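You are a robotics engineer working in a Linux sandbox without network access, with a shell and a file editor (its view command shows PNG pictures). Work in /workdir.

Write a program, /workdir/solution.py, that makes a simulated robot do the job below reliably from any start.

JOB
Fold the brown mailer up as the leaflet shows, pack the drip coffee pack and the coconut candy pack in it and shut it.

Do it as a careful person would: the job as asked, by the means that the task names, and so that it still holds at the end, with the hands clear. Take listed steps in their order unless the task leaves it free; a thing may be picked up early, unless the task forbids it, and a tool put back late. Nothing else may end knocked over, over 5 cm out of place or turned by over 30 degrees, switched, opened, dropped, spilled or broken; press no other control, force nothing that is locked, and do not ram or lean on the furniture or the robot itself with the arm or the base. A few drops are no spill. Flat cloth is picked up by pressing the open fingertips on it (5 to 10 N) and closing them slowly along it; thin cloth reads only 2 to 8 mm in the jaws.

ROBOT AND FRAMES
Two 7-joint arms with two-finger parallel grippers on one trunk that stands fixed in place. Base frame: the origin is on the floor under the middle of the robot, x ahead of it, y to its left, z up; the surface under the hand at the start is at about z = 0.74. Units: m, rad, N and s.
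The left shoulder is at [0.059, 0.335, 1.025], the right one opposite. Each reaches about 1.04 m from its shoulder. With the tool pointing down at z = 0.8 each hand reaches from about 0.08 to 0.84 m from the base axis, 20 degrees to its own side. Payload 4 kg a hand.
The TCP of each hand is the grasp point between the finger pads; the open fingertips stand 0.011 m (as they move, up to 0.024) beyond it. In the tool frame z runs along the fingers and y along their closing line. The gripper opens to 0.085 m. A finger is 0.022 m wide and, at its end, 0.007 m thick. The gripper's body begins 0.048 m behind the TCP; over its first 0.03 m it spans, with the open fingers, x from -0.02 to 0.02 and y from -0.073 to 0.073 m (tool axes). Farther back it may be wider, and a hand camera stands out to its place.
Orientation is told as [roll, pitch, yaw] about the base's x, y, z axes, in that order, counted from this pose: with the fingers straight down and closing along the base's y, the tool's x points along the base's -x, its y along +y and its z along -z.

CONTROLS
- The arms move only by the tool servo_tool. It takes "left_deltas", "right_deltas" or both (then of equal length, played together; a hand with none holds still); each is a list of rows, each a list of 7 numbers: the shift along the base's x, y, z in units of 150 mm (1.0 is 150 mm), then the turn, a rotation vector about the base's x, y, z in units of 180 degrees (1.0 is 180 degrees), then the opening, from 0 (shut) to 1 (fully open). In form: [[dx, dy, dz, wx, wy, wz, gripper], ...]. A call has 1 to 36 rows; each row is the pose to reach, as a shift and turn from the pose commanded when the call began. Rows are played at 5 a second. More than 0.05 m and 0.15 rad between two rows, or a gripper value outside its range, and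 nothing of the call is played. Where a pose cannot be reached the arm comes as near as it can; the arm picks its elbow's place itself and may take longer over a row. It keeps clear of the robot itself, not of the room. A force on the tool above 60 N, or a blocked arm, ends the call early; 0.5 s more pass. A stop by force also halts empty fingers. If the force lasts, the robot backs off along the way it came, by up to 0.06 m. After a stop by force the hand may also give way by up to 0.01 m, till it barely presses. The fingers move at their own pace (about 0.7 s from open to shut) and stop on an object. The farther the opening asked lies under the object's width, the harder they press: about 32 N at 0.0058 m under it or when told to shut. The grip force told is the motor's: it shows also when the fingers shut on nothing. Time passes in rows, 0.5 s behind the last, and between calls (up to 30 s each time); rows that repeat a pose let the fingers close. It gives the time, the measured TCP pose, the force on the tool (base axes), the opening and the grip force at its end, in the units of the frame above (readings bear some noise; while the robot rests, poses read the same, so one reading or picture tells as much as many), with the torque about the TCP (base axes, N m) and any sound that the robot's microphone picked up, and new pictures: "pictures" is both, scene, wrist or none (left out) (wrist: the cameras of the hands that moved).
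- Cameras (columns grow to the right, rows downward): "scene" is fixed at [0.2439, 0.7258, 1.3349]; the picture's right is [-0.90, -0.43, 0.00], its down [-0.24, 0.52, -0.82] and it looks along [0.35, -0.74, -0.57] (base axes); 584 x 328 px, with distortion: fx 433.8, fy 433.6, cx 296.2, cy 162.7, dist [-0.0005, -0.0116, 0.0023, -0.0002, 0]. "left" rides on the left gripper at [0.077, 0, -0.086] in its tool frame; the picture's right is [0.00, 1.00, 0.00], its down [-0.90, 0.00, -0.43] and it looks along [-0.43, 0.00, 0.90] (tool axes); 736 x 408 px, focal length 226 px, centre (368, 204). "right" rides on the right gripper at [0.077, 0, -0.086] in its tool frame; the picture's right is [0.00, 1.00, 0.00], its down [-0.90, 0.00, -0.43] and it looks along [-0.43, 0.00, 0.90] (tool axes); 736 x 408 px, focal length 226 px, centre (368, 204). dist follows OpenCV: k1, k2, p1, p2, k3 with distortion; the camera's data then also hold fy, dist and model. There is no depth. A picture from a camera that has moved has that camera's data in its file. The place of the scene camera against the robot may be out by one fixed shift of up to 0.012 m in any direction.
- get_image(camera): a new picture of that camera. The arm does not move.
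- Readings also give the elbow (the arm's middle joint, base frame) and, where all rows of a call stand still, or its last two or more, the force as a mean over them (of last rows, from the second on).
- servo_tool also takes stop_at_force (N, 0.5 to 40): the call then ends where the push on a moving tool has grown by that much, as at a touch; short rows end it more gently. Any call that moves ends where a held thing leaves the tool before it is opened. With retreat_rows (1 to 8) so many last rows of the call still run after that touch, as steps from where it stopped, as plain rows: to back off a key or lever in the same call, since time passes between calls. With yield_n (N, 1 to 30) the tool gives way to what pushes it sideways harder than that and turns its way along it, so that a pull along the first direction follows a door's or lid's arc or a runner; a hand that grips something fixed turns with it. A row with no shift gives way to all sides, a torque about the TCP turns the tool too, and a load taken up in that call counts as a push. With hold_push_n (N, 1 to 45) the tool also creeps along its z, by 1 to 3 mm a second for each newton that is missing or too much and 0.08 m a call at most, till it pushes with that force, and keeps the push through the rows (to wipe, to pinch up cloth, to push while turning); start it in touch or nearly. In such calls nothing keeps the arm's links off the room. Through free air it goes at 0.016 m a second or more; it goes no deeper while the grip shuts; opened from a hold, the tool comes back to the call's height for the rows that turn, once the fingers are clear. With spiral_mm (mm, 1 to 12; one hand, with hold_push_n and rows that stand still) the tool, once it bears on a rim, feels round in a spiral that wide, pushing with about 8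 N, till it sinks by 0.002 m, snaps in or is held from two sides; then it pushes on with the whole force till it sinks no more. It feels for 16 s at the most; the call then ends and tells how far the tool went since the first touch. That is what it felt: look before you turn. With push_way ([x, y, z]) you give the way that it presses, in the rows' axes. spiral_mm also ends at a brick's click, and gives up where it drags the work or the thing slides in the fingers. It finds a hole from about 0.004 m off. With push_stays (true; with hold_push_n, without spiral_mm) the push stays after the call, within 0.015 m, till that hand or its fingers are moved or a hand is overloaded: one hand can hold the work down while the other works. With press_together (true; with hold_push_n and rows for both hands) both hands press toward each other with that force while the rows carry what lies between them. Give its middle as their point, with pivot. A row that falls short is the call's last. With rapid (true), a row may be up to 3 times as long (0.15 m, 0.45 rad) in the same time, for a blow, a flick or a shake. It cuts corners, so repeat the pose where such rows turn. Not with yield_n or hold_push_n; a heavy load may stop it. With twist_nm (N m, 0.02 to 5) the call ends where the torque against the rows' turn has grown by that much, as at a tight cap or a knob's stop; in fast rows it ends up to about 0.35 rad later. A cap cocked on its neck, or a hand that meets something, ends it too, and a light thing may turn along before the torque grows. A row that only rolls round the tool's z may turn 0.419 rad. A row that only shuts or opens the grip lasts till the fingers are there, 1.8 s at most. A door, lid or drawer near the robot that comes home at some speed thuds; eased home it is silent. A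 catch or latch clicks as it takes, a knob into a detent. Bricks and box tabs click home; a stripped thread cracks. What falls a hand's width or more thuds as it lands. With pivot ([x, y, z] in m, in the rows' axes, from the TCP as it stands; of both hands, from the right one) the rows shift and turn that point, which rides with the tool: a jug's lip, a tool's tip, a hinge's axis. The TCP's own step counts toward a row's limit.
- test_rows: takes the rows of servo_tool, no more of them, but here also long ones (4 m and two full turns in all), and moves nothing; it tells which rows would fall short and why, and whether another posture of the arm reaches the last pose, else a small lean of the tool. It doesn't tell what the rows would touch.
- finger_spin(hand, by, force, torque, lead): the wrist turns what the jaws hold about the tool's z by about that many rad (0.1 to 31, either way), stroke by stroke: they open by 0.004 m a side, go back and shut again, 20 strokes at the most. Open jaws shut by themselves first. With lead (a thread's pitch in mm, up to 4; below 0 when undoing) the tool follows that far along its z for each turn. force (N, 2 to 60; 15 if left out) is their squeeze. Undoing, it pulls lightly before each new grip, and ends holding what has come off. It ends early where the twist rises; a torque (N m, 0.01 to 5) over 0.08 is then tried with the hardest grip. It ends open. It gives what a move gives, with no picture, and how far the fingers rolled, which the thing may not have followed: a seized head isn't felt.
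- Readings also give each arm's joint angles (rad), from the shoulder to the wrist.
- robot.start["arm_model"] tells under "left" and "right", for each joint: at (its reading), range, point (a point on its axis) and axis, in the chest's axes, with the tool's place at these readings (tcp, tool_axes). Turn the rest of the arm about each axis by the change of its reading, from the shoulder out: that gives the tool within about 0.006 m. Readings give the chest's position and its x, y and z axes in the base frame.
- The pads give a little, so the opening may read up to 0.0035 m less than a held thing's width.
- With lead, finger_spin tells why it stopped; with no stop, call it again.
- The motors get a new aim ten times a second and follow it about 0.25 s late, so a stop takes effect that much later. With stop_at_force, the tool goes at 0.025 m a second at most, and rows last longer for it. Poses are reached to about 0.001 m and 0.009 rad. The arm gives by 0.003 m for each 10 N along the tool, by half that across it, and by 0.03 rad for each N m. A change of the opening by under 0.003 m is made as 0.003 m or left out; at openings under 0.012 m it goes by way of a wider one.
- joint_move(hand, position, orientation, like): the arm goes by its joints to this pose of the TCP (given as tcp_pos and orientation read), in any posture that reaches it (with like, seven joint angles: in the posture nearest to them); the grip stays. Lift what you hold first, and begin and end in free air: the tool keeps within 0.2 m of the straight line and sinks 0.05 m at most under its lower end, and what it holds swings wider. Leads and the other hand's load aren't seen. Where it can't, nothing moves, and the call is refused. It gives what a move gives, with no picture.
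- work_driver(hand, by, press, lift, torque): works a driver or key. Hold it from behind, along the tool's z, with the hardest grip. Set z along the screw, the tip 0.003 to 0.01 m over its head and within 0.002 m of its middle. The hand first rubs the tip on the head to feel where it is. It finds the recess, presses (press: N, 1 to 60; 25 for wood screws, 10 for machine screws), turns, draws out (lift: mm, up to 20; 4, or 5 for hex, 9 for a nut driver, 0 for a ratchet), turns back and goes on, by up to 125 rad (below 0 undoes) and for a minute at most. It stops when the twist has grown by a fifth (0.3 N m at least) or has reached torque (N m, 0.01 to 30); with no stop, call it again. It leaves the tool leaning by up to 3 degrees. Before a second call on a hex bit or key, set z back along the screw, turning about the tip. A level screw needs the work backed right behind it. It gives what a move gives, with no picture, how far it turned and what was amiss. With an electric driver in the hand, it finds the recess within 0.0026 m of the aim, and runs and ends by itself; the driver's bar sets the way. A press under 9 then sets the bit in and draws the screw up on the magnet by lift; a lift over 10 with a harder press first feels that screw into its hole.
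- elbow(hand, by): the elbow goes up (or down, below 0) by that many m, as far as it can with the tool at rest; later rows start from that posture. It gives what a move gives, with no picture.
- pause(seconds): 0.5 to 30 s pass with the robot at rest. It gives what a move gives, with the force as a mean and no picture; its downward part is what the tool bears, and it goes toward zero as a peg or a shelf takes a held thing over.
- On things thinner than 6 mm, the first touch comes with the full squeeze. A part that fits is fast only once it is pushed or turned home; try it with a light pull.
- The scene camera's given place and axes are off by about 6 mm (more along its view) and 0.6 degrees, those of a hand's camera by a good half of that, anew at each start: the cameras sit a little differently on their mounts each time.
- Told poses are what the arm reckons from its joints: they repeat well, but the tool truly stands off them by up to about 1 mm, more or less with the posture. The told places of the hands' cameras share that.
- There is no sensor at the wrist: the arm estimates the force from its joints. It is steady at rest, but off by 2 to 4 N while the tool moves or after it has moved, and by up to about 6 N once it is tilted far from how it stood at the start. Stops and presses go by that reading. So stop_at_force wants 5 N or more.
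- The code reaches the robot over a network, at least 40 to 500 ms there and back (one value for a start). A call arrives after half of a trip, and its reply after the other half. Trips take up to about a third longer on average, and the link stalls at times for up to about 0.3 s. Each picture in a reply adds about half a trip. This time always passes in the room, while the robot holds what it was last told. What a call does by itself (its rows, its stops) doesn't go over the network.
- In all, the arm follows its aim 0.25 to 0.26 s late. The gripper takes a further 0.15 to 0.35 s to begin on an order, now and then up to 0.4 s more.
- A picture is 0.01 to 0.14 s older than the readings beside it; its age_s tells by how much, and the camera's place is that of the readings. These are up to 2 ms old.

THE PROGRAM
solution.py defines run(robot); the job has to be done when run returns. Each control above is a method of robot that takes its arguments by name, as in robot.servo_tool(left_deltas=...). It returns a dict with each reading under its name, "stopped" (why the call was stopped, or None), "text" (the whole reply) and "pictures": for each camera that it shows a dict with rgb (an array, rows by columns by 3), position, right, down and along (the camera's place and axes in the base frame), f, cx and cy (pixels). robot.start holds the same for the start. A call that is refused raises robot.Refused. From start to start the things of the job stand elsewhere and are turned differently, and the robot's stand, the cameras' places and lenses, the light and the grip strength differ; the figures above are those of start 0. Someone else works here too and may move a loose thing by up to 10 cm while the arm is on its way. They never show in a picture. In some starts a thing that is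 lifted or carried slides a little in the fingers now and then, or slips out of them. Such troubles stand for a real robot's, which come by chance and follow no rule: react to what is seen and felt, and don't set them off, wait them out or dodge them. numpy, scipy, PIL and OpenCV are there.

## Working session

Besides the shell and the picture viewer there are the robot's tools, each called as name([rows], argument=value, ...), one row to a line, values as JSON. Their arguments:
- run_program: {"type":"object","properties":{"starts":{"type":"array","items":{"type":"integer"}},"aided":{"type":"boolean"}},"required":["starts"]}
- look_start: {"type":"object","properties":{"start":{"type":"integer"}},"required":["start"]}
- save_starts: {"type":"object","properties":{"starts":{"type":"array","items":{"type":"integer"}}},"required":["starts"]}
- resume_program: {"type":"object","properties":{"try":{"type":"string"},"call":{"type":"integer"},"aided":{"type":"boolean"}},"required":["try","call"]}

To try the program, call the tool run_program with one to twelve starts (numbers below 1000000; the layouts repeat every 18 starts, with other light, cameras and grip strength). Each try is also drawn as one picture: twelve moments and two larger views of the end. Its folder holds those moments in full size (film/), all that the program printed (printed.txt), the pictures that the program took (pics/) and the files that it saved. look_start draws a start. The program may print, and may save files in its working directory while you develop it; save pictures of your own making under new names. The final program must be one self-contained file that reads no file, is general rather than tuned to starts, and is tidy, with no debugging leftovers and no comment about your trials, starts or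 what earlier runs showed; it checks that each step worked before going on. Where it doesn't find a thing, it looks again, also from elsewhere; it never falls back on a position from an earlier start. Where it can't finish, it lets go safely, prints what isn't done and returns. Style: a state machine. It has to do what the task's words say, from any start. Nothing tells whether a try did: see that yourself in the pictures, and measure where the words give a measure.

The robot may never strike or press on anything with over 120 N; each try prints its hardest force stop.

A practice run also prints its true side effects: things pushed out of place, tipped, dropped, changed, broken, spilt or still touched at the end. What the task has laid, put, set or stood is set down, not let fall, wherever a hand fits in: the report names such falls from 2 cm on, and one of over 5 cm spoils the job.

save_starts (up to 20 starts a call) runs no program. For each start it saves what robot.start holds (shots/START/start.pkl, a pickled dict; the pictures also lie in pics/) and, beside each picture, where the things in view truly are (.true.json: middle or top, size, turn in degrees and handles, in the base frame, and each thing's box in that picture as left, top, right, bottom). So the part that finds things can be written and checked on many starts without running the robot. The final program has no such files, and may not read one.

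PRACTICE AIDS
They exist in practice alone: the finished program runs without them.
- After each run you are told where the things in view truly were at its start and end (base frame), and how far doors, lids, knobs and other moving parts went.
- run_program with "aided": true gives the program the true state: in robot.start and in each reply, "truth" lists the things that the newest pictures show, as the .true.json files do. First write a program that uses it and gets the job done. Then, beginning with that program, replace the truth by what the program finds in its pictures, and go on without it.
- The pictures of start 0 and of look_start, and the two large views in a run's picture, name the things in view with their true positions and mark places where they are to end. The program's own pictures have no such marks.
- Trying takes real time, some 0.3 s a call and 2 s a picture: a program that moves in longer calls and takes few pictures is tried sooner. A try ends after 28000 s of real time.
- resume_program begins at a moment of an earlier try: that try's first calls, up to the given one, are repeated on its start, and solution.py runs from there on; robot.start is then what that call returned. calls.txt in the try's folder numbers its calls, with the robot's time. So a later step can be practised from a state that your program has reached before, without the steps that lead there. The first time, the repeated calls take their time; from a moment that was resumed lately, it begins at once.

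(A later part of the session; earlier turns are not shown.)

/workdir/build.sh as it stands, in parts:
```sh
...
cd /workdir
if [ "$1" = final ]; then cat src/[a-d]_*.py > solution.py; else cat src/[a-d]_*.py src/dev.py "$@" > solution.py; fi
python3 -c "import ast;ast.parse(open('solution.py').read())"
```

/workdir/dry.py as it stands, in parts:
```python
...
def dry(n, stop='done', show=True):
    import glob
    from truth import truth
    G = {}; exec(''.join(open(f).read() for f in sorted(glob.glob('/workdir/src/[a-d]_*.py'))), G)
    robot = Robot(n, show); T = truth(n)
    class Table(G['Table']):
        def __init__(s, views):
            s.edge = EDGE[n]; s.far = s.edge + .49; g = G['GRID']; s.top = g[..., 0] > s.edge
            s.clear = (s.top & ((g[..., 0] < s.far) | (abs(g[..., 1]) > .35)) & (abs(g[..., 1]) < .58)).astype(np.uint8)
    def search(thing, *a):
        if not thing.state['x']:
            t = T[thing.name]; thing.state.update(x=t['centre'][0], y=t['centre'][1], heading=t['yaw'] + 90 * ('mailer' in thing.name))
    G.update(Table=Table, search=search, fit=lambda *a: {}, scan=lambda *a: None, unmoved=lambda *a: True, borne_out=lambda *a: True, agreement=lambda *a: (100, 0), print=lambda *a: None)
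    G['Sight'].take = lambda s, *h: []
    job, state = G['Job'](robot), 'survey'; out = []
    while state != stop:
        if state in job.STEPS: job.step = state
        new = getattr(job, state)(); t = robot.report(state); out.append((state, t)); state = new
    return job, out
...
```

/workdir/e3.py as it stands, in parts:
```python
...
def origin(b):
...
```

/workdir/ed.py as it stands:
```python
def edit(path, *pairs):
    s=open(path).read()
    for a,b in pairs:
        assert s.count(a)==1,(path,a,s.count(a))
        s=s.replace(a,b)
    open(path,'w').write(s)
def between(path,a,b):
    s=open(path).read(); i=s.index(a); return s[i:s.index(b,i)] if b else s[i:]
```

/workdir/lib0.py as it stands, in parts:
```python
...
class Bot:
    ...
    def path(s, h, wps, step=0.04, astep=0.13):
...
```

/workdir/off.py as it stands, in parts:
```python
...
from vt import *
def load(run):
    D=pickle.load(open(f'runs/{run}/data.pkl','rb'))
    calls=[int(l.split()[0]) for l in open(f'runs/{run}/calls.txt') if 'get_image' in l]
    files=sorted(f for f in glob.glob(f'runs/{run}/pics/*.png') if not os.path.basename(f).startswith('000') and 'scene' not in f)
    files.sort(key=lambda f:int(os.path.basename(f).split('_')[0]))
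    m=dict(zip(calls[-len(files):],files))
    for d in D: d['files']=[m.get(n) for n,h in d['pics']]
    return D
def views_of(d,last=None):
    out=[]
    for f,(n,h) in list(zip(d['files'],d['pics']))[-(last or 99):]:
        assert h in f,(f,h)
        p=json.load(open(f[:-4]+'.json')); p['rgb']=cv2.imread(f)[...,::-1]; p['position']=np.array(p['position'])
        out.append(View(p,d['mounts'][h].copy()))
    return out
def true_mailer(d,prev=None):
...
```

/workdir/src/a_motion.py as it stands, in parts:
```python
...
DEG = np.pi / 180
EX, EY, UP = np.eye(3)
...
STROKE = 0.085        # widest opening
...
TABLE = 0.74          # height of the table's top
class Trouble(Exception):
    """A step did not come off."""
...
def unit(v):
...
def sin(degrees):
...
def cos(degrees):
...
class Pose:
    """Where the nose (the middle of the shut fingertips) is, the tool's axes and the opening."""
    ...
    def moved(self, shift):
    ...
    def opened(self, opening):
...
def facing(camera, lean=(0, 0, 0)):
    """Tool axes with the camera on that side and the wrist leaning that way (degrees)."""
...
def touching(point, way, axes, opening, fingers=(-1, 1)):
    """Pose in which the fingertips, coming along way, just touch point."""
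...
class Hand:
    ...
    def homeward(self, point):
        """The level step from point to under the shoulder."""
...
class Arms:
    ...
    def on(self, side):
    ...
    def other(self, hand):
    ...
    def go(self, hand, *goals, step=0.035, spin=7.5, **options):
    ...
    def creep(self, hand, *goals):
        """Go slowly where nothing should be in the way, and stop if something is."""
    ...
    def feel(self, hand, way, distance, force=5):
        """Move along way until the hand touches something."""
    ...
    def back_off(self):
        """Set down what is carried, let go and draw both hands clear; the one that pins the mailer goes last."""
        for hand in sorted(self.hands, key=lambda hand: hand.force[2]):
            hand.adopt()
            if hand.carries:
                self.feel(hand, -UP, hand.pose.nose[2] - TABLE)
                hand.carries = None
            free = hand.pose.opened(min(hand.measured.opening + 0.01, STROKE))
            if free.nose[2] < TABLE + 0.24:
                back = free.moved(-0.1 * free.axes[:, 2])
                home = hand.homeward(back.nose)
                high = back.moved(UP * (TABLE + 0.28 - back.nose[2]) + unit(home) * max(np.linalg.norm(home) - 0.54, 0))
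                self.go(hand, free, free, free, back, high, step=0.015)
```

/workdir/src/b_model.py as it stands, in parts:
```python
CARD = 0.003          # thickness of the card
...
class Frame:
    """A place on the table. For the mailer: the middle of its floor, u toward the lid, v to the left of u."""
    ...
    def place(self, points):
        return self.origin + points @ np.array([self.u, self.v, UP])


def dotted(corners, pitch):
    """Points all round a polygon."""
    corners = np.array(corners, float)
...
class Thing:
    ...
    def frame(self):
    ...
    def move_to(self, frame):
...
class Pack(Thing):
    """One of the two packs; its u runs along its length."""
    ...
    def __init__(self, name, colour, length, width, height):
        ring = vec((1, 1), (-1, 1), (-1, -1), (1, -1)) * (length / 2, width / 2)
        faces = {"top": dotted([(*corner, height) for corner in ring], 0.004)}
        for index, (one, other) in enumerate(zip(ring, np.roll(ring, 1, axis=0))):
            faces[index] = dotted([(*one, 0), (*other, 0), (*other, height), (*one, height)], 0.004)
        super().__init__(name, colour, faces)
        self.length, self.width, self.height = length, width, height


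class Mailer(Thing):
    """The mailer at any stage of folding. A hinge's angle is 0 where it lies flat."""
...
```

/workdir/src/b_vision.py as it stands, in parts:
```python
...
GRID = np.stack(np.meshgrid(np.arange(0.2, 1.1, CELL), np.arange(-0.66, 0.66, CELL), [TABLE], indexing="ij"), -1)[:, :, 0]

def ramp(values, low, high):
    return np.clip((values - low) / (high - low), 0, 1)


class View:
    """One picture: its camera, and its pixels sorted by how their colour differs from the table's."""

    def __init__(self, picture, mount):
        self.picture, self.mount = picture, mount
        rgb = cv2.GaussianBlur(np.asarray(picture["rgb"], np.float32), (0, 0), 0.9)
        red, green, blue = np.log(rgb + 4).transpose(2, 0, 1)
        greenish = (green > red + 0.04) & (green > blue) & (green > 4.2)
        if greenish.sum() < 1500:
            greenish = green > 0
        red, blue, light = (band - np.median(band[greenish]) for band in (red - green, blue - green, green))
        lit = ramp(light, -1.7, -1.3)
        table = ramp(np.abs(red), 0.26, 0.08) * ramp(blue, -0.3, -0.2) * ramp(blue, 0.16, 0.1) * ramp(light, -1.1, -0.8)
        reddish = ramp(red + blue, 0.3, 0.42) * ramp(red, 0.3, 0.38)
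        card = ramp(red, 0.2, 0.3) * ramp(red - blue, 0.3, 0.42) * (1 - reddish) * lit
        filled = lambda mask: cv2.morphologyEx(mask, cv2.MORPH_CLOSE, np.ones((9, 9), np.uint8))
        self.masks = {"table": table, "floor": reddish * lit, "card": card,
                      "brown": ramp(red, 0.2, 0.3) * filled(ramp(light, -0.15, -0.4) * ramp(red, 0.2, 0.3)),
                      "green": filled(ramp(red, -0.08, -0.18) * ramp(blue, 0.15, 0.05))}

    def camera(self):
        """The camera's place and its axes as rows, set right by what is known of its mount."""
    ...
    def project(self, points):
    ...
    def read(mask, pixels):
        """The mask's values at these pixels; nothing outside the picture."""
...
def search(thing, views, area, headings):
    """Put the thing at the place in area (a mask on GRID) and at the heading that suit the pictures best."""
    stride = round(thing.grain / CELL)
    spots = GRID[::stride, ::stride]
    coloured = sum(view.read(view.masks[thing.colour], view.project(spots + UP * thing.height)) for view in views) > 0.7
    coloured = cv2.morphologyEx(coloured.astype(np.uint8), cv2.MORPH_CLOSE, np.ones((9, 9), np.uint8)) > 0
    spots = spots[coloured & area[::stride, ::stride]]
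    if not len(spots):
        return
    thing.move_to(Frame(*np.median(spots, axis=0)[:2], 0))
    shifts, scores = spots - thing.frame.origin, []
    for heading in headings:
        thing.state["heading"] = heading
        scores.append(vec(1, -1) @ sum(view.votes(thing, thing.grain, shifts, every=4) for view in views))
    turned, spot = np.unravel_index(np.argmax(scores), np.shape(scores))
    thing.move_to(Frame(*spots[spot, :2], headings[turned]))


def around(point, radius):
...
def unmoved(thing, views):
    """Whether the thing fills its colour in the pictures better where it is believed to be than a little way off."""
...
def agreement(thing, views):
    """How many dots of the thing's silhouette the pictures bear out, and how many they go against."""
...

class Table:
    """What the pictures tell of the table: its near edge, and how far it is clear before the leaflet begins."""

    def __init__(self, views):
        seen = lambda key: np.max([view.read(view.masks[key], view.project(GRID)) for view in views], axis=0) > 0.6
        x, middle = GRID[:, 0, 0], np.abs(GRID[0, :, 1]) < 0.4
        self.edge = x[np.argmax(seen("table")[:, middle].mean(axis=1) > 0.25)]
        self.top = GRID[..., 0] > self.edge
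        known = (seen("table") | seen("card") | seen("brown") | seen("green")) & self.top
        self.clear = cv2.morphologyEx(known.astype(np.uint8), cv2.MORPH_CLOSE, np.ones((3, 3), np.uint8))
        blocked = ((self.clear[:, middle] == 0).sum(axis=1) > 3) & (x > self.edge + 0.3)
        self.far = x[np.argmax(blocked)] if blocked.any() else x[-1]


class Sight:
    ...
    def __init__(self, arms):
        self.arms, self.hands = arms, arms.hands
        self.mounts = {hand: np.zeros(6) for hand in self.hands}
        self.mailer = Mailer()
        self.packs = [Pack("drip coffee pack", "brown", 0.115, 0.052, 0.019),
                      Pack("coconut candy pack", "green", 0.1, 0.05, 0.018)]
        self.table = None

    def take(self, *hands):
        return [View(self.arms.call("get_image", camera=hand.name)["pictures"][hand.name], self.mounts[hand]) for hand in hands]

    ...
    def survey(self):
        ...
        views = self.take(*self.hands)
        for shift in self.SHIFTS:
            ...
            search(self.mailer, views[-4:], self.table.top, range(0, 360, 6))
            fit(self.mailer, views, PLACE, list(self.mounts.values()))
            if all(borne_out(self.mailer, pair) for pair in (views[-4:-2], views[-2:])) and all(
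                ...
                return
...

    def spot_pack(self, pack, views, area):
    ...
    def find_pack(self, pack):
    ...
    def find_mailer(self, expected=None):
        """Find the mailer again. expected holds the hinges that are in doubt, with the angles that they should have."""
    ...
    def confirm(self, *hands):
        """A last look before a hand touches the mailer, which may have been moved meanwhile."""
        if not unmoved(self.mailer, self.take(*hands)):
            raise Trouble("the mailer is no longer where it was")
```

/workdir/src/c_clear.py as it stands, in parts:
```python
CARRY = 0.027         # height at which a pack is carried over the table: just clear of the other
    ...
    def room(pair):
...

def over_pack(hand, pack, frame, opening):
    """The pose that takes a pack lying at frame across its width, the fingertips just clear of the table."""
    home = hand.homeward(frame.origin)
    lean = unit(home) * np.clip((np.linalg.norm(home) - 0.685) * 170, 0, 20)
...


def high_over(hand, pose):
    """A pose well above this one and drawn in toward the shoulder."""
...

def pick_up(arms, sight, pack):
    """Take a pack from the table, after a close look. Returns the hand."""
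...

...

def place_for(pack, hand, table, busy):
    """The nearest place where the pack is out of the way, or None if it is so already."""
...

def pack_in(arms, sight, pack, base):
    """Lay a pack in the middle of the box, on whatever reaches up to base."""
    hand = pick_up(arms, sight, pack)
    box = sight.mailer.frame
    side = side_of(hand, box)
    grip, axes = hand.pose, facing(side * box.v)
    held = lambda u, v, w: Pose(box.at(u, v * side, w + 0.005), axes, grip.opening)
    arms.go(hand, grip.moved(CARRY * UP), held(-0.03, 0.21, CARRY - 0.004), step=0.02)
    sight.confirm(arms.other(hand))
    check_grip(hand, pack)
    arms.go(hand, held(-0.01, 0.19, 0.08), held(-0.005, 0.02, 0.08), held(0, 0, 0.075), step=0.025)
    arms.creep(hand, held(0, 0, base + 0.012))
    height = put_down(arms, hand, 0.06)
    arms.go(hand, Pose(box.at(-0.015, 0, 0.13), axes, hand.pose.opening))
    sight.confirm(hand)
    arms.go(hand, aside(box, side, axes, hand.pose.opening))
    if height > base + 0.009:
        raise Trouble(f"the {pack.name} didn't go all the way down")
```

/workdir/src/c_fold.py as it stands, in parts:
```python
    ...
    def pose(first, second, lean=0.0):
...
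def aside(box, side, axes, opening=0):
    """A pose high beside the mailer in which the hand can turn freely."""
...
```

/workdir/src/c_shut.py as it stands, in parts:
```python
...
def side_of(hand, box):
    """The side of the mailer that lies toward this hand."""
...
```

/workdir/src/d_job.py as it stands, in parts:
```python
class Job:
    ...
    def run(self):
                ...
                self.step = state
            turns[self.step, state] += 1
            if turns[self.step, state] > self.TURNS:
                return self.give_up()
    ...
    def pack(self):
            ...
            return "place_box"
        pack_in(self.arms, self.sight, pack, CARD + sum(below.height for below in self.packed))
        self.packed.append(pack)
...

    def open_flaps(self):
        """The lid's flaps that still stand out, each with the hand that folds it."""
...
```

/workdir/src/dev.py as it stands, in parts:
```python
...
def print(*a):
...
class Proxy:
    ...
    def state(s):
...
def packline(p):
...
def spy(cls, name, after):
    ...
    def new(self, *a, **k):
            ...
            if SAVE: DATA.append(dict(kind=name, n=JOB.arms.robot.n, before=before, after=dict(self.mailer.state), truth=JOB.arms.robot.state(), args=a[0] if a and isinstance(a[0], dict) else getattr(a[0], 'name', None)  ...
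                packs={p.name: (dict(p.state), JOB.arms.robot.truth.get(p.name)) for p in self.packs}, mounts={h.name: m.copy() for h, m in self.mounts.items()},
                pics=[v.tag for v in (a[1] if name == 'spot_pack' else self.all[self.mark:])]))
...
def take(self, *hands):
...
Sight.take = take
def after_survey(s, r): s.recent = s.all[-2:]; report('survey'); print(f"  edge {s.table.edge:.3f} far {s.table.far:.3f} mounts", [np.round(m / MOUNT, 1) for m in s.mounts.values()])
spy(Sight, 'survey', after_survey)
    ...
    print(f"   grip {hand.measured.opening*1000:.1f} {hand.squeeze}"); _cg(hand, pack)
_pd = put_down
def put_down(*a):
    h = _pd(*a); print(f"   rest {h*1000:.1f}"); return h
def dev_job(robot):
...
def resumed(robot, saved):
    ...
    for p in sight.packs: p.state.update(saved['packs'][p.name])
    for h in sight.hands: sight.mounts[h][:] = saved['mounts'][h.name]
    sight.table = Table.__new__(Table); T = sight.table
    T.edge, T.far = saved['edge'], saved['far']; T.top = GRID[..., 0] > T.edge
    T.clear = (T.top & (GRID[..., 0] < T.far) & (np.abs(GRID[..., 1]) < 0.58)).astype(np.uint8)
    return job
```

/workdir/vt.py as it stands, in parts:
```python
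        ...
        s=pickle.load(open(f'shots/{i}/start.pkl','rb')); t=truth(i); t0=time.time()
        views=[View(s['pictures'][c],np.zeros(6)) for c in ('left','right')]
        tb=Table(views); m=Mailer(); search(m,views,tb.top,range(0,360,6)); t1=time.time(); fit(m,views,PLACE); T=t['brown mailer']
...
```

```bash
cd /workdir && cat runs/046_start6/log.txt
```

```text
h=0.026:  48:48.0/0/-0,2 51:51.2/0/-0,1 54:55.2/0/-0,1 58:58.0/0/-1,1 61:61.2/0/-0,1 64:64.0/0/-0,1 67:66.8/0/-0,1 70:70.8/0/-0,1 74:74.0/0/-0,1 77:76.8/0/-0,1 80:80.0/0/-0,1 83:83.6/0/-1,1
h=0.018:  48:48.4/0/0,2 51:51.2/0/0,2 54:54.4/0/0,2 58:58.4/0/0,2 61:61.2/0/0,2 64:64.4/0/0,2 67:67.2/0/0,2 70:70.4/0/-0,2 74:74.0/0/0,2 77:77.2/0/0,2 80:80.0/0/0,2 83:82.4/0/-0,2
h=0.012:  48:48.0/0/0,1 51:51.2/0/-0,1 54:54.0/0/-0,1 58:58.0/0/-0,1 61:60.4/0/-0,0 64:63.2/0/-0,0 67:65.6/0/-0,-0
h=0.008:  48:48.4/0/-1,2 51:51.6/0/-1,1 54:54.4/0/-1,1 58:57.2/0/-0,1 61:60.4/0/-1,0 64:62.8/0/-1,0 67:65.2/0/-1,0
h=0.003:  48:47.6/0/-0,1 51:51.6/0/0,1 54:54.8/0/0,1 58:57.2/0/-1,0 61:60.0/0/-1,0 64:62.8/0/-1,0 67:65.6/0/-1,0
```

```bash
cd /workdir
cat > o1.py <<'E'
from off import *
D=load('043_start2')
C=[d for d in D if d['kind']=='confirm']
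for i,d in enumerate(D): print(i,d['kind'],d['n'],end='; ')
E
python3 o1.py; grep -n "rest" runs/043_start2/log.txt
```

```text
0 spot_pack 8; 1 spot_pack 8; 2 survey 8; 3 spot_pack 10; 4 spot_pack 23; 5 confirm 26; 6 find_mailer 35; 7 confirm 38; 8 find_mailer 47; 9 confirm 50; 10 find_mailer 59; 11 confirm 61; 12 confirm 65; 13 find_mailer 91; 14 confirm 97; 15 find_mailer 107; 16 confirm 109; 17 confirm 112; 18 find_mailer 117; 19 confirm 119; 20 confirm 123; 21 find_mailer 137; 22 confirm 139; 23 confirm 143; 24 find_mailer 157; 25 confirm 159; 26 confirm 164; 27 confirm 168; 28 find_mailer 196; 29 confirm 198; 30 confirm 202; 31 find_mailer 230; 32 spot_pack 232; 33 confirm 237; 34 confirm 243; 35 find_mailer 247; 36 spot_pack 249; 37 confirm 254; 38 confirm 260; 39 find_mailer 264; 40 confirm 266; 41 confirm 269; 42 find_mailer 286; 43 confirm 288; 44 confirm 291; 45 find_mailer 304; 46 confirm 309; 47 find_mailer 327; 8:   rest 1.5
28:   rest 3.9
36:   rest 23.5
```

```bash
cd /workdir && cat > o1.py <<'E'
from off import *
D=load('043_start2')
V=views_of(D[34])+views_of(D[38])+views_of(D[35])
im=[v.picture['rgb'][...,::-1] for v in V]
cv2.imwrite('v.png',np.vstack([np.hstack(im[:2]),np.hstack(im[2:])]))
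E
python3 o1.py
```

```text
(no output)
```

View /workdir/v.png

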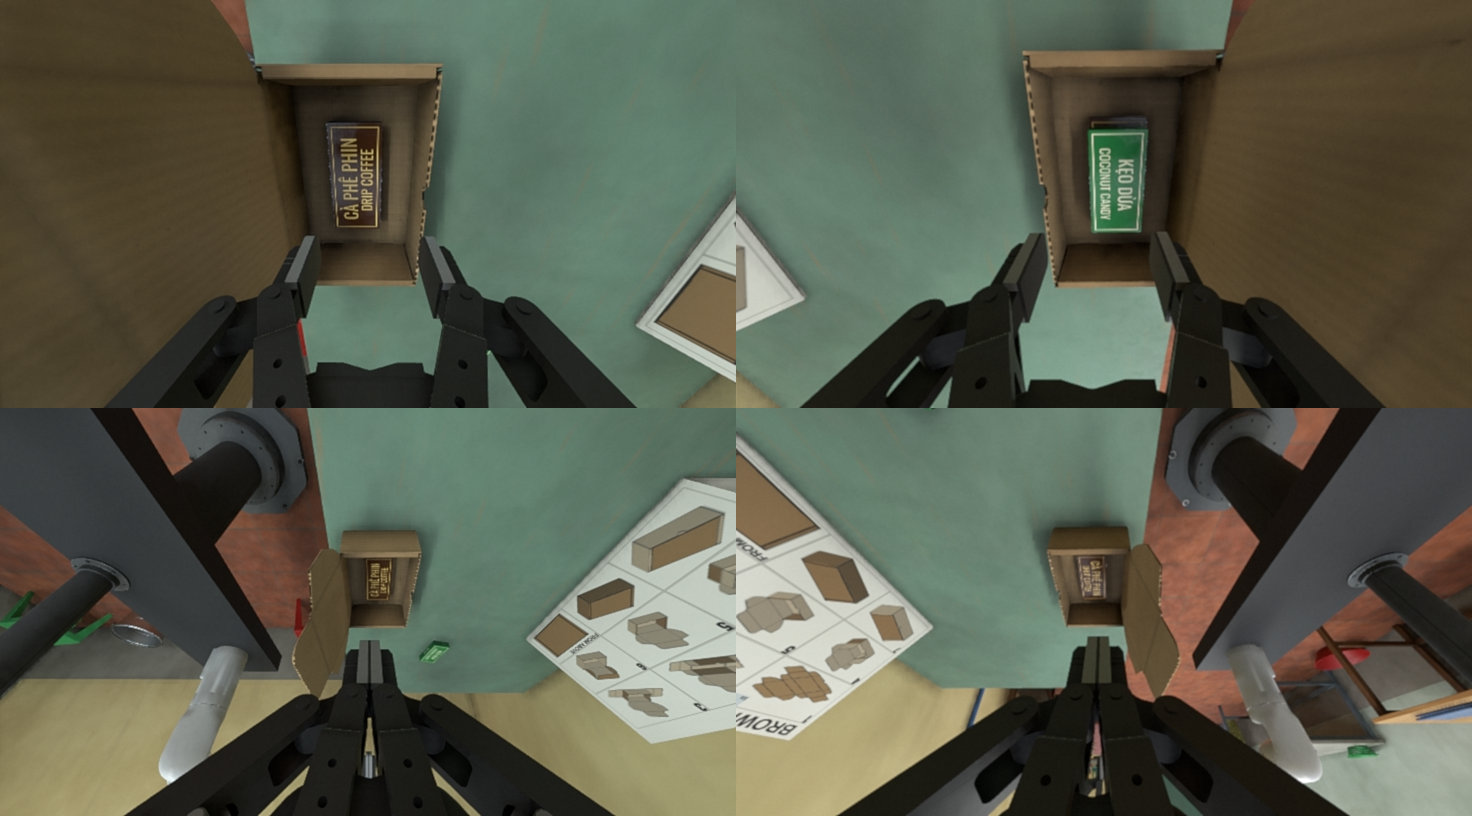

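```bash
cd /workdir && grep -n "true drip\|true coco\|NO\|packing\|clear" runs/043_start2/log.txt | cut -c1-140 | head; python3 - <<'E'
from ed import *
edit('src/b_vision.py',
(between('src/b_vision.py','class View:','        lit = ramp(light'),
'''def closed(mask, size):
    return cv2.morphologyEx(np.asarray(mask, np.float32), cv2.MORPH_CLOSE, np.ones((size, size), np.uint8))


class Camera:
    """A hand's camera: how it sits on its mount, and the hues in which it has shown the table."""

    def __init__(self):
        self.mount = np.zeros(6)
        self.hues = []

    def balanced(self, bands, samples):
        """A picture's red, blue and light, counted from the table's. That is the greenest of the samples by and large."""
        samples = samples[:, samples[2] > DIM]
        if samples.shape[1] > 200:
            self.hues.append(np.median(samples[:2, np.abs(samples[0] - np.quantile(samples[0], 0.15)) < 0.05], axis=1))
        hue = np.median(self.hues or [(-0.2, -0.15)], axis=0).astype(np.float32)
        red, blue, light = bands[0] - hue[0], bands[1] - hue[1], bands[2]
        bare = (np.abs(red) < 0.05) & (np.abs(blue) < 0.05) & (light > DIM)
        return red, blue, light - (np.median(light[bare]) if bare.sum() > 1500 else 4.85)


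class View:
    """One picture, its pixels sorted by how their colour differs from the table's."""

    def __init__(self, picture, camera):
        self.picture, self.mount = picture, camera.mount
        rgb = cv2.GaussianBlur(np.asarray(picture["rgb"], np.float32), (0, 0), 0.9)
        red, green, blue = np.log(rgb + 4).transpose(2, 0, 1)
        bands = red - green, blue - green, np.ascontiguousarray(green)
        red, blue, light = camera.balanced(bands, np.array([self.read(band, self.project(MIDDLE)) for band in bands]))
'''),
('''        filled = lambda mask: cv2.morphologyEx(mask, cv2.MORPH_CLOSE, np.ones((9, 9), np.uint8))
''',''),
('''filled(ramp(light, -0.15, -0.4) * ramp(red, 0.2, 0.3)),
                      "green": filled(ramp(red, -0.08, -0.18) * ramp(blue, 0.15, 0.05))}
''','''closed(ramp(light, -0.15, -0.4) * ramp(red, 0.2, 0.3), 9),
                      "green": closed(ramp(red, -0.08, -0.18) * ramp(blue, 0.15, 0.05), 9),
                      "print": ramp(cv2.morphologyEx(light, cv2.MORPH_TOPHAT, np.ones((7, 7), np.uint8)), 0.1, 0.3)}
'''),
('''

def ramp(''','''MIDDLE = GRID[(np.abs(GRID[..., 0] - 0.64) < 0.14) & (np.abs(GRID[..., 1]) < 0.55)]      # sure to be on the table
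DIM = 3.9             # log of the brightness under which colour tells little


def ramp('''),
('''    coloured = cv2.morphologyEx(coloured.astype(np.uint8), cv2.MORPH_CLOSE, np.ones((9, 9), np.uint8)) > 0
    spots = spots[coloured & area[::stride, ::stride]]''','''    spots = spots[(closed(coloured, 9) > 0) & area[::stride, ::stride]]'''),
('''        self.clear = cv2.morphologyEx(known.astype(np.uint8), cv2.MORPH_CLOSE, np.ones((3, 3), np.uint8))''','''        self.clear = closed(known, 3) > 0'''),
('''((self.clear[:, middle] == 0).sum(axis=1) > 3)''','''((~self.clear[:, middle]).sum(axis=1) > 3)'''),
('''        self.mounts = {hand: np.zeros(6) for hand in self.hands}''','''        self.cameras = {hand: Camera() for hand in self.hands}'''),
('''self.mounts[hand]) for hand in hands]''','''self.cameras[hand]) for hand in hands]'''),
('''list(self.mounts.values()))''','''[camera.mount for camera in self.cameras.values()])'''),
('''        self.packs = [Pack("drip coffee pack", "brown", 0.115, 0.052, 0.019),
                      Pack("coconut candy pack", "green", 0.1, 0.05, 0.018)]''','''        self.packs = [Pack("coconut candy pack", "green", 0.1, 0.05, 0.018),
                      Pack("drip coffee pack", "brown", 0.115, 0.052, 0.019)]'''),
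('''class Table:''','''def label(view, box, height):
    """The uppermost pack in the box, by the print on its top at that height: its colour and its frame. None if there is none."""
    u, v = np.meshgrid(np.arange(-0.058, 0.058, 0.001), np.arange(-0.087, 0.087, 0.001))
    points = box.place(np.dstack([u, v, np.full_like(u, height)]))
    pixels = view.project(points)
    patch = 1 - closed(1 - closed(view.read(view.masks["print"], pixels) > 0.5, 15), 15) > 0
    if patch.sum() < 1500:
        return None
    corners = cv2.boxPoints(cv2.minAreaRect(points[patch][:, :2].astype(np.float32)))
    length = max(corners[1] - corners[0], corners[2] - corners[1], key=np.linalg.norm)
    colour = "green" if view.read(view.masks["green"], pixels)[patch].mean() > 0.4 else "brown"
    return colour, Frame(*corners.mean(axis=0), np.arctan2(length[1], length[0]) / DEG)


class Table:'''))
edit('src/dev.py',("mounts={h.name: m.copy() for h, m in self.mounts.items()}","mounts={h.name: c.mount.copy() for h, c in self.cameras.items()}"),
("for m in s.mounts.values()])","for m in [c.mount for c in s.cameras.values()]], [np.round(np.median(c.hues, axis=0), 2) for c in s.cameras.values()])"),
("sight.mounts[h][:] =","sight.cameras[h].mount[:] ="),
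("np.abs(GRID[..., 1]) < 0.58)).astype(np.uint8)","np.abs(GRID[..., 1]) < 0.58))"))
edit('off.py',("        out.append(View(p,d['mounts'][h].copy()))","        c=CAMS.setdefault((os.path.dirname(f),h),Camera()); c.mount=d['mounts'][h].copy(); out.append(View(p,c))"),("def load(run):","CAMS={}\ndef load(run):"))
edit('vt.py',("View(s['pictures'][c],np.zeros(6))","View(s['pictures'][c],Camera())"))
E
cat > o1.py <<'E'
from off import *
ims=[]
for run,ids in (('043_start2',(34,38)),('043_start6',None)):
    D=load(run); views_of(D[2])
    if ids is None: ids=[i for i,d in enumerate(D) if d['kind']=='confirm' and d['n']==259]
    for i in ids:
        d=D[i]; v,=views_of(d); m=Mailer(); m.state.update(d['after']); box=m.frame
        for h in (.021,.04):
            r=label(v,box,h); print(run,i,h,r and (r[0],r[1].origin.round(4),round(r[1].heading)))
        print({k:(t[1]['centre'],t[1]['yaw']) for k,t in d['packs'].items()})
        ims.append(np.hstack([v.picture['rgb'][...,::-1],np.dstack([v.masks['print']*255]*3).astype(np.uint8)])[:320])
cv2.imwrite('v.png',np.vstack(ims))
D=load('043_start4'); views_of(D[2]); d=D[4]; V=views_of(d); m=true_mailer(d)
print([np.round(agreement(m,V[i:i+2])) for i in (0,2,4)])
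E
python3 o1.py
```

```text
9:  #19 true drip [0.669, 0.404, 0.749] -> [0.704, 0.402, 0.749] yaw 27->27 tilt 0
25:  #237 true drip [0.704, 0.402, 0.749] -> [0.541, 0.21, 0.776] yaw 27->90 tilt 0
29:  #243 true drip [0.541, 0.21, 0.776] -> [0.513, 0.0, 0.752] yaw 90->90 tilt 0
33:  #254 true coco [0.694, -0.306, 0.749] -> [0.546, -0.21, 0.776] yaw -105->91 tilt 1
37:  #260 true coco [0.546, -0.21, 0.776] -> [0.513, 0.001, 0.771] yaw 91->91 tilt 0
043_start2 34 0.021 ('brown', array([5.134e-01, 1.000e-04, 7.400e-01]), -90)
043_start2 34 0.04 ('brown', array([0.5144, 0.0066, 0.74  ]), -90)
{'drip coffee pack': ([0.513, 0.0, 0.752], 90.0), 'coconut candy pack': ([0.694, -0.306, 0.749], -105.0)}
043_start2 38 0.021 ('green', array([ 0.5127, -0.0118,  0.74  ]), -89)
043_start2 38 0.04 ('green', array([ 0.5142, -0.0162,  0.74  ]), -89)
{'drip coffee pack': ([0.513, 0.0, 0.752], 90.0), 'coconut candy pack': ([0.513, 0.001, 0.771], 91.0)}
[array([592.,   2.], dtype=float32), array([585.,   2.], dtype=float32), array([586.,   5.], dtype=float32)]
```

View /workdir/v.png

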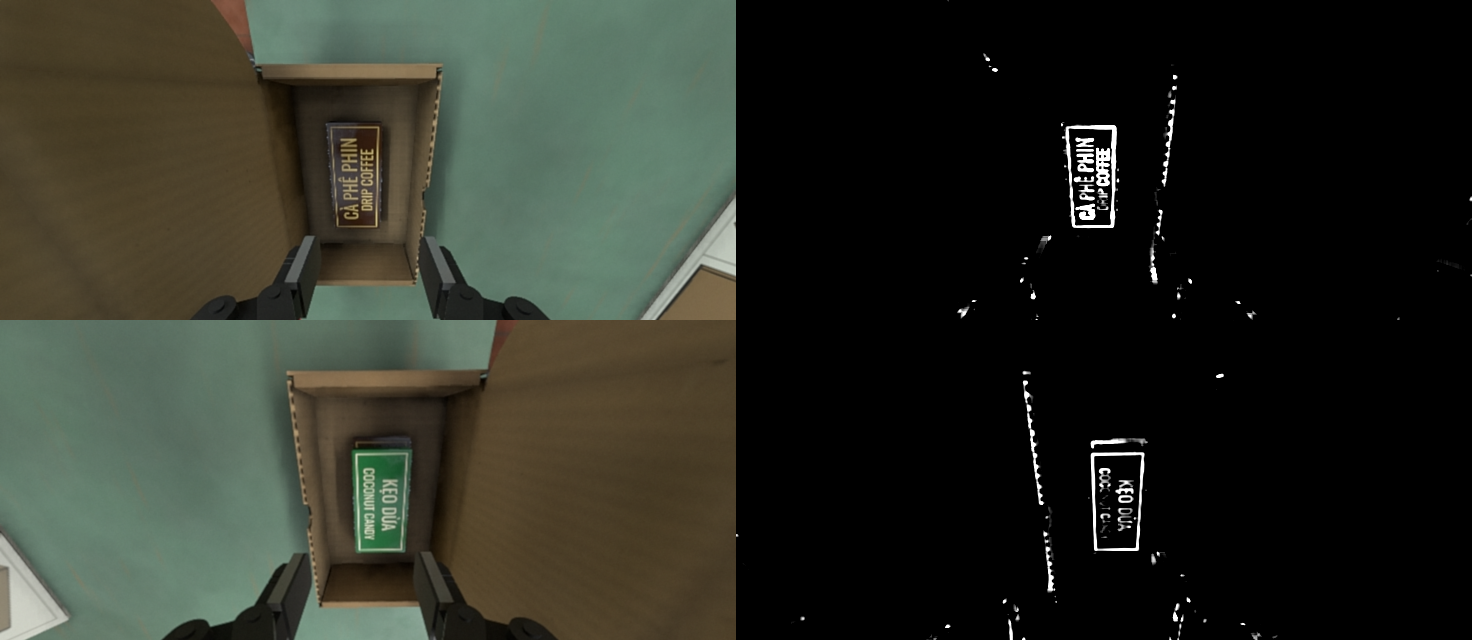

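```bash
cd /workdir && python3 - <<'E'
from ed import *
edit('src/b_vision.py',
(between('src/b_vision.py','    patch = 1 - closed','class Table:'),
'''    printed = closed(view.read(view.masks["print"], pixels) > 0.4, 5).astype(np.uint8)
    outlines = cv2.findContours(printed, cv2.RETR_EXTERNAL, cv2.CHAIN_APPROX_SIMPLE)[0]
    hull = max(map(cv2.convexHull, outlines), key=cv2.contourArea, default=None)
    if hull is None or cv2.contourArea(hull) < 2000:
        return None
    patch = cv2.fillConvexPoly(np.zeros_like(printed), hull, 1) > 0
    corners = cv2.boxPoints(cv2.minAreaRect(points[patch][:, :2].astype(np.float32)))
    length = max(corners[1] - corners[0], corners[2] - corners[1], key=np.linalg.norm)
    colour = "green" if view.read(view.masks["green"], pixels)[patch].mean() > 0.4 else "brown"
    return colour, Frame(*corners.mean(axis=0), np.arctan2(length[1], length[0]) / DEG)


'''),
(between('src/b_vision.py','        if not unmoved(self.mailer, self.take',None),
'''        views = self.take(*hands)
        if not unmoved(self.mailer, views):
            raise Trouble("the mailer is no longer where it was")
        return views
'''))
edit('src/b_model.py',
('''        return self.origin + points @ np.array([self.u, self.v, UP])
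''','''        return self.origin + points @ np.array([self.u, self.v, UP])

    def local(self, points):
        return (points - self.origin) @ np.column_stack([self.u, self.v, UP])
'''),
('''        self.length, self.width, self.height = length, width, height
''','''        self.length, self.width, self.height = length, width, height
        self.laid = True      # false from when it is lifted until it is set down
'''))
edit('src/a_motion.py',
('''            free = hand.pose.opened(min(hand.measured.opening + 0.01, STROKE))
''','''            free = hand.pose.opened(min(hand.measured.opening + (0.005 if hand.squeeze > 3 else 0), STROKE))
'''),
('''                self.feel(hand, -UP, hand.pose.nose[2] - TABLE)
                hand.carries = None
''','''                self.feel(hand, -UP, hand.pose.nose[2] - TABLE + 0.01)
                hand.carries.laid, hand.carries = True, None
'''))
edit('src/c_clear.py',
(between('src/c_clear.py','def pick_up','def place_for'),
'''def draw_near(arms, hand, pack):
    """Slide a pack toward the shoulder, the fingertips on its top."""
    home = unit(hand.homeward(pack.frame.origin))
    top = touching(pack.frame.at(0, 0, pack.height + 0.008) - 0.012 * home, -UP, facing(-home, 30 * home), 0.015)
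    arms.go(hand, top.moved(0.06 * UP + 0.03 * home))
    arms.creep(hand, top)
    arms.feel(hand, -UP, 0.016, force=8)
    arms.go(hand, hand.pose.moved(0.09 * home - 0.003 * UP), step=0.008, loaded=True)
    arms.go(hand, hand.pose.moved(0.06 * UP))
    pack.move_to(Frame(*(pack.frame.origin + 0.07 * home)[:2], pack.state["heading"]))


def pick_up(arms, sight, pack):
    """Take a pack from the table, after a close look. Returns the hand."""
    hand = arms.on(pack.state["y"])
    for _ in range(6):
        grip = over_pack(hand, pack, pack.width + 0.028)
        hover, seen = grip.moved(-0.1 * grip.axes[:, 2]), pack.frame
        arms.go(hand, high_over(hand, hover), hover)
        if not sight.spot_pack(pack, sight.take(hand), around(seen.origin, 0.16)):
            arms.go(hand, high_over(hand, hover))
            sight.find_pack(pack)
            hand = arms.on(pack.state["y"])
        elif np.linalg.norm(pack.frame.origin - seen.origin) < 0.02:
            # Far out the hand must lean, which may raise one finger over the pack.
            if abs(grip.axes[2, 1]) < sin(5) and -grip.axes[2, 2] > cos(18):
                break
            draw_near(arms, hand, pack)
    else:
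        raise Trouble(f"the {pack.name} doesn't stay where it can be taken")
    grip = over_pack(hand, pack, grip.opening)
    arms.go(hand, grip.moved(0.035 * UP))
    take_hold(arms, hand, pack, grip)
    return hand


def take_hold(arms, hand, pack, grip):
    arms.creep(hand, grip)
    arms.go(hand, *[grip.opened(pack.width - 0.005)] * 6, loaded=True)
    check_grip(hand, pack)
    pack.laid = False


def check_grip(hand, pack):
    hand.carries = pack if hand.squeeze > 4 and hand.measured.opening < pack.width + 0.004 else None
    if not hand.carries:
        raise Trouble(f"the {pack.name} isn't between the fingers")


def put_down(arms, hand, lift):
    """Lower the pack till it rests and draw the fingers up. They open barely, or they would wedge in the box."""
    pack = hand.carries
    check_grip(hand, pack)
    if not arms.feel(hand, -UP, 0.035):
        raise Trouble(f"nothing to set the {pack.name} on")
    hand.carries, pack.laid = None, True
    free = hand.pose.opened(pack.width + 0.0035)
    arms.go(hand, *[free] * 4, free.moved(lift * UP), step=0.012)


'''),
('''def over_pack(hand, pack, frame, opening):
    """The pose that takes a pack lying at frame across its width, the fingertips just clear of the table."""
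''','''def over_pack(hand, pack, opening):
    """The pose that takes a pack across its width, the fingertips just clear of the table."""
    frame = pack.frame
'''),
(between('src/c_clear.py','def pack_in',None),
'''def pack_in(arms, sight, pack, base):
    """Fetch a pack and lay it in the middle of the box, on whatever reaches up to base."""
    hand = pick_up(arms, sight, pack)
    box = sight.mailer.frame
    side = side_of(hand, box)
    grip, axes = hand.pose, facing(side * box.v)
    held = lambda u, v, w: Pose(box.at(u, v * side, w), axes, grip.opening)
    way = [grip.moved(CARRY * UP), held(-0.03, 0.21, CARRY), held(-0.01, 0.19, 0.085), held(-0.005, 0.02, 0.085), held(0, 0, 0.08)]
    arms.go(hand, *way[:2], step=0.02)
    sight.confirm(arms.other(hand))
    check_grip(hand, pack)
    arms.go(hand, *way[2:], step=0.025)
    arms.go(hand, held(0, 0, base + 0.015), step=0.005, stop_at_force=8)
    if hand.pose.nose[2] > TABLE + 0.055:
        arms.go(hand, *way[::-1], step=0.02)
        raise Trouble(f"the {pack.name} doesn't pass the rim")
    put_down(arms, hand, 0.09)
    arms.go(hand, aside(box, side, axes, hand.pose.opening))


def look_inside(arms, sight, hand, pack, base):
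    """Whether the pack lies uppermost in the box. If so, its place is noted."""
    box = sight.mailer.frame
    side = side_of(hand, box)
    over = Pose(box.at(-0.015, 0, 0.13), facing(side * box.v), 0.055)
    arms.go(hand, over)
    found = label(*sight.confirm(hand), box, base + pack.height)
    arms.go(hand, aside(box, side, over.axes, over.opening))
    if found and found[0] == pack.colour:
        pack.move_to(found[1])
        return True
    return False


def clear_of_flaps(pack, box):
    """Whether a pack in the box leaves room for the tuck and the wings."""
    u, v, _ = box.local(pack.frame.place(pack.dots)).T
    return u.min() > -0.04 and np.abs(v).max() < 0.075


def lay_again(arms, hand, pack, box, base):
    """Take up a pack that has slipped into the box or lies askew in it, and lay it in the middle."""
    side = side_of(hand, box)
    # Deep in the box the walls leave the fingers' knuckles little room.
    height, opening = (0.012, 0.062) if base < 0.01 else (base + 0.002, 0.08)
    at = lambda v, w, opening: Pose(box.at(0, v, w), facing(side * box.v), opening)
    v = box.local(pack.frame.origin)[1]
    arms.go(hand, at(v, 0.13, opening).moved(-0.015 * box.u), at(v, 0.06, opening))
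    take_hold(arms, hand, pack, at(v, height, opening))
    arms.go(hand, *[at(place, height + 0.012, hand.pose.opening) for place in (v, 0)], step=0.008)
    put_down(arms, hand, 0.09)
    arms.go(hand, aside(box, side, hand.pose.axes, hand.pose.opening))
'''))
edit('src/d_job.py',
(between('src/d_job.py','        pack_in(self.arms','    def open_flaps'),
'''        hand, base = self.arms.on(pack.state["y"]), CARD + sum(below.height for below in self.packed)
        if not look_inside(self.arms, self.sight, hand, pack, base):
            pack_in(self.arms, self.sight, pack, base)
        elif not (pack.laid and clear_of_flaps(pack, self.mailer.frame)):
            lay_again(self.arms, hand, pack, self.mailer.frame, base)
        else:
            self.packed.append(pack)
            return "pack"
        self.sight.find_mailer()
        return "pack"

'''),
('''            turns[self.step, state] += 1
            if turns[self.step, state] > self.TURNS:''','''            stage = self.step, state, len(self.packed)
            turns[stage] += 1
            if turns[stage] > self.TURNS:'''))
edit('src/dev.py',
('''def put_down(*a):
    h = _pd(*a); print(f"   rest {h*1000:.1f}"); return h''','''_li = look_inside
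def look_inside(arms, sight, hand, pack, base):
    r = _li(arms, sight, hand, pack, base)
    if r: print('   inside', packline(pack), np.round(sight.mailer.frame.local(pack.frame.origin)[:2] * 1000), pack.laid)
    return r'''),("_pd = put_down\n",""))
edit('dry.py',("print=lambda *a: None)","print=lambda *a: None, label=lambda v, box, h: getattr(robot, 'inside', None))\n    pi = G['pack_in']\n    def pack_in(arms, sight, pack, base): pi(arms, sight, pack, base); robot.inside = (pack.colour, G['Frame'](*sight.mailer.frame.origin[:2], 90))\n    G['pack_in'] = pack_in"),
("lambda s, *h: []","lambda s, *h: [None]"),("(abs(g[..., 1]) < .58)).astype(np.uint8)","(abs(g[..., 1]) < .58))"))
E
python3 o1.py; python3 dry.py 5 flaps | grep -E "^pack|clear"; ./build.sh t1.py
```

```text
043_start2 34 0.021 ('brown', array([0.5139, 0.0011, 0.74  ]), -90)
043_start2 34 0.04 ('brown', array([0.5144, 0.0071, 0.74  ]), -90)
{'drip coffee pack': ([0.513, 0.0, 0.752], 90.0), 'coconut candy pack': ([0.694, -0.306, 0.749], -105.0)}
043_start2 38 0.021 ('green', array([0.513 , 0.0018, 0.74  ]), -89)
043_start2 38 0.04 ('green', array([ 0.5141, -0.0057,  0.74  ]), -89)
{'drip coffee pack': ([0.513, 0.0, 0.752], 90.0), 'coconut candy pack': ([0.513, 0.001, 0.771], 91.0)}
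[array([592.,   2.], dtype=float32), array([585.,   2.], dtype=float32), array([586.,   5.], dtype=float32)]
clear_table    t=   42 err=0 margin=0.50(l6) j6=0.98 gap=299 low=100 stand=302
clear_table    t=   42 err=0 margin=9.00 j6=9.00 gap=9000 low=9000 stand=9000
pack           t=  571 err=0 margin=0.51(r6) j6=0.85 gap=126 low=105 stand=294
pack           t=  576 err=0 margin=0.73(r6) j6=1.18 gap=126 low=234 stand=328
pack           t=  632 err=0 margin=0.38(l6) j6=0.38 gap=131 low=85 stand=257
pack           t=  637 err=0 margin=0.67(r6) j6=1.17 gap=126 low=234 stand=335
pack           t=  637 err=0 margin=9.00 j6=9.00 gap=9000 low=9000 stand=9000
```

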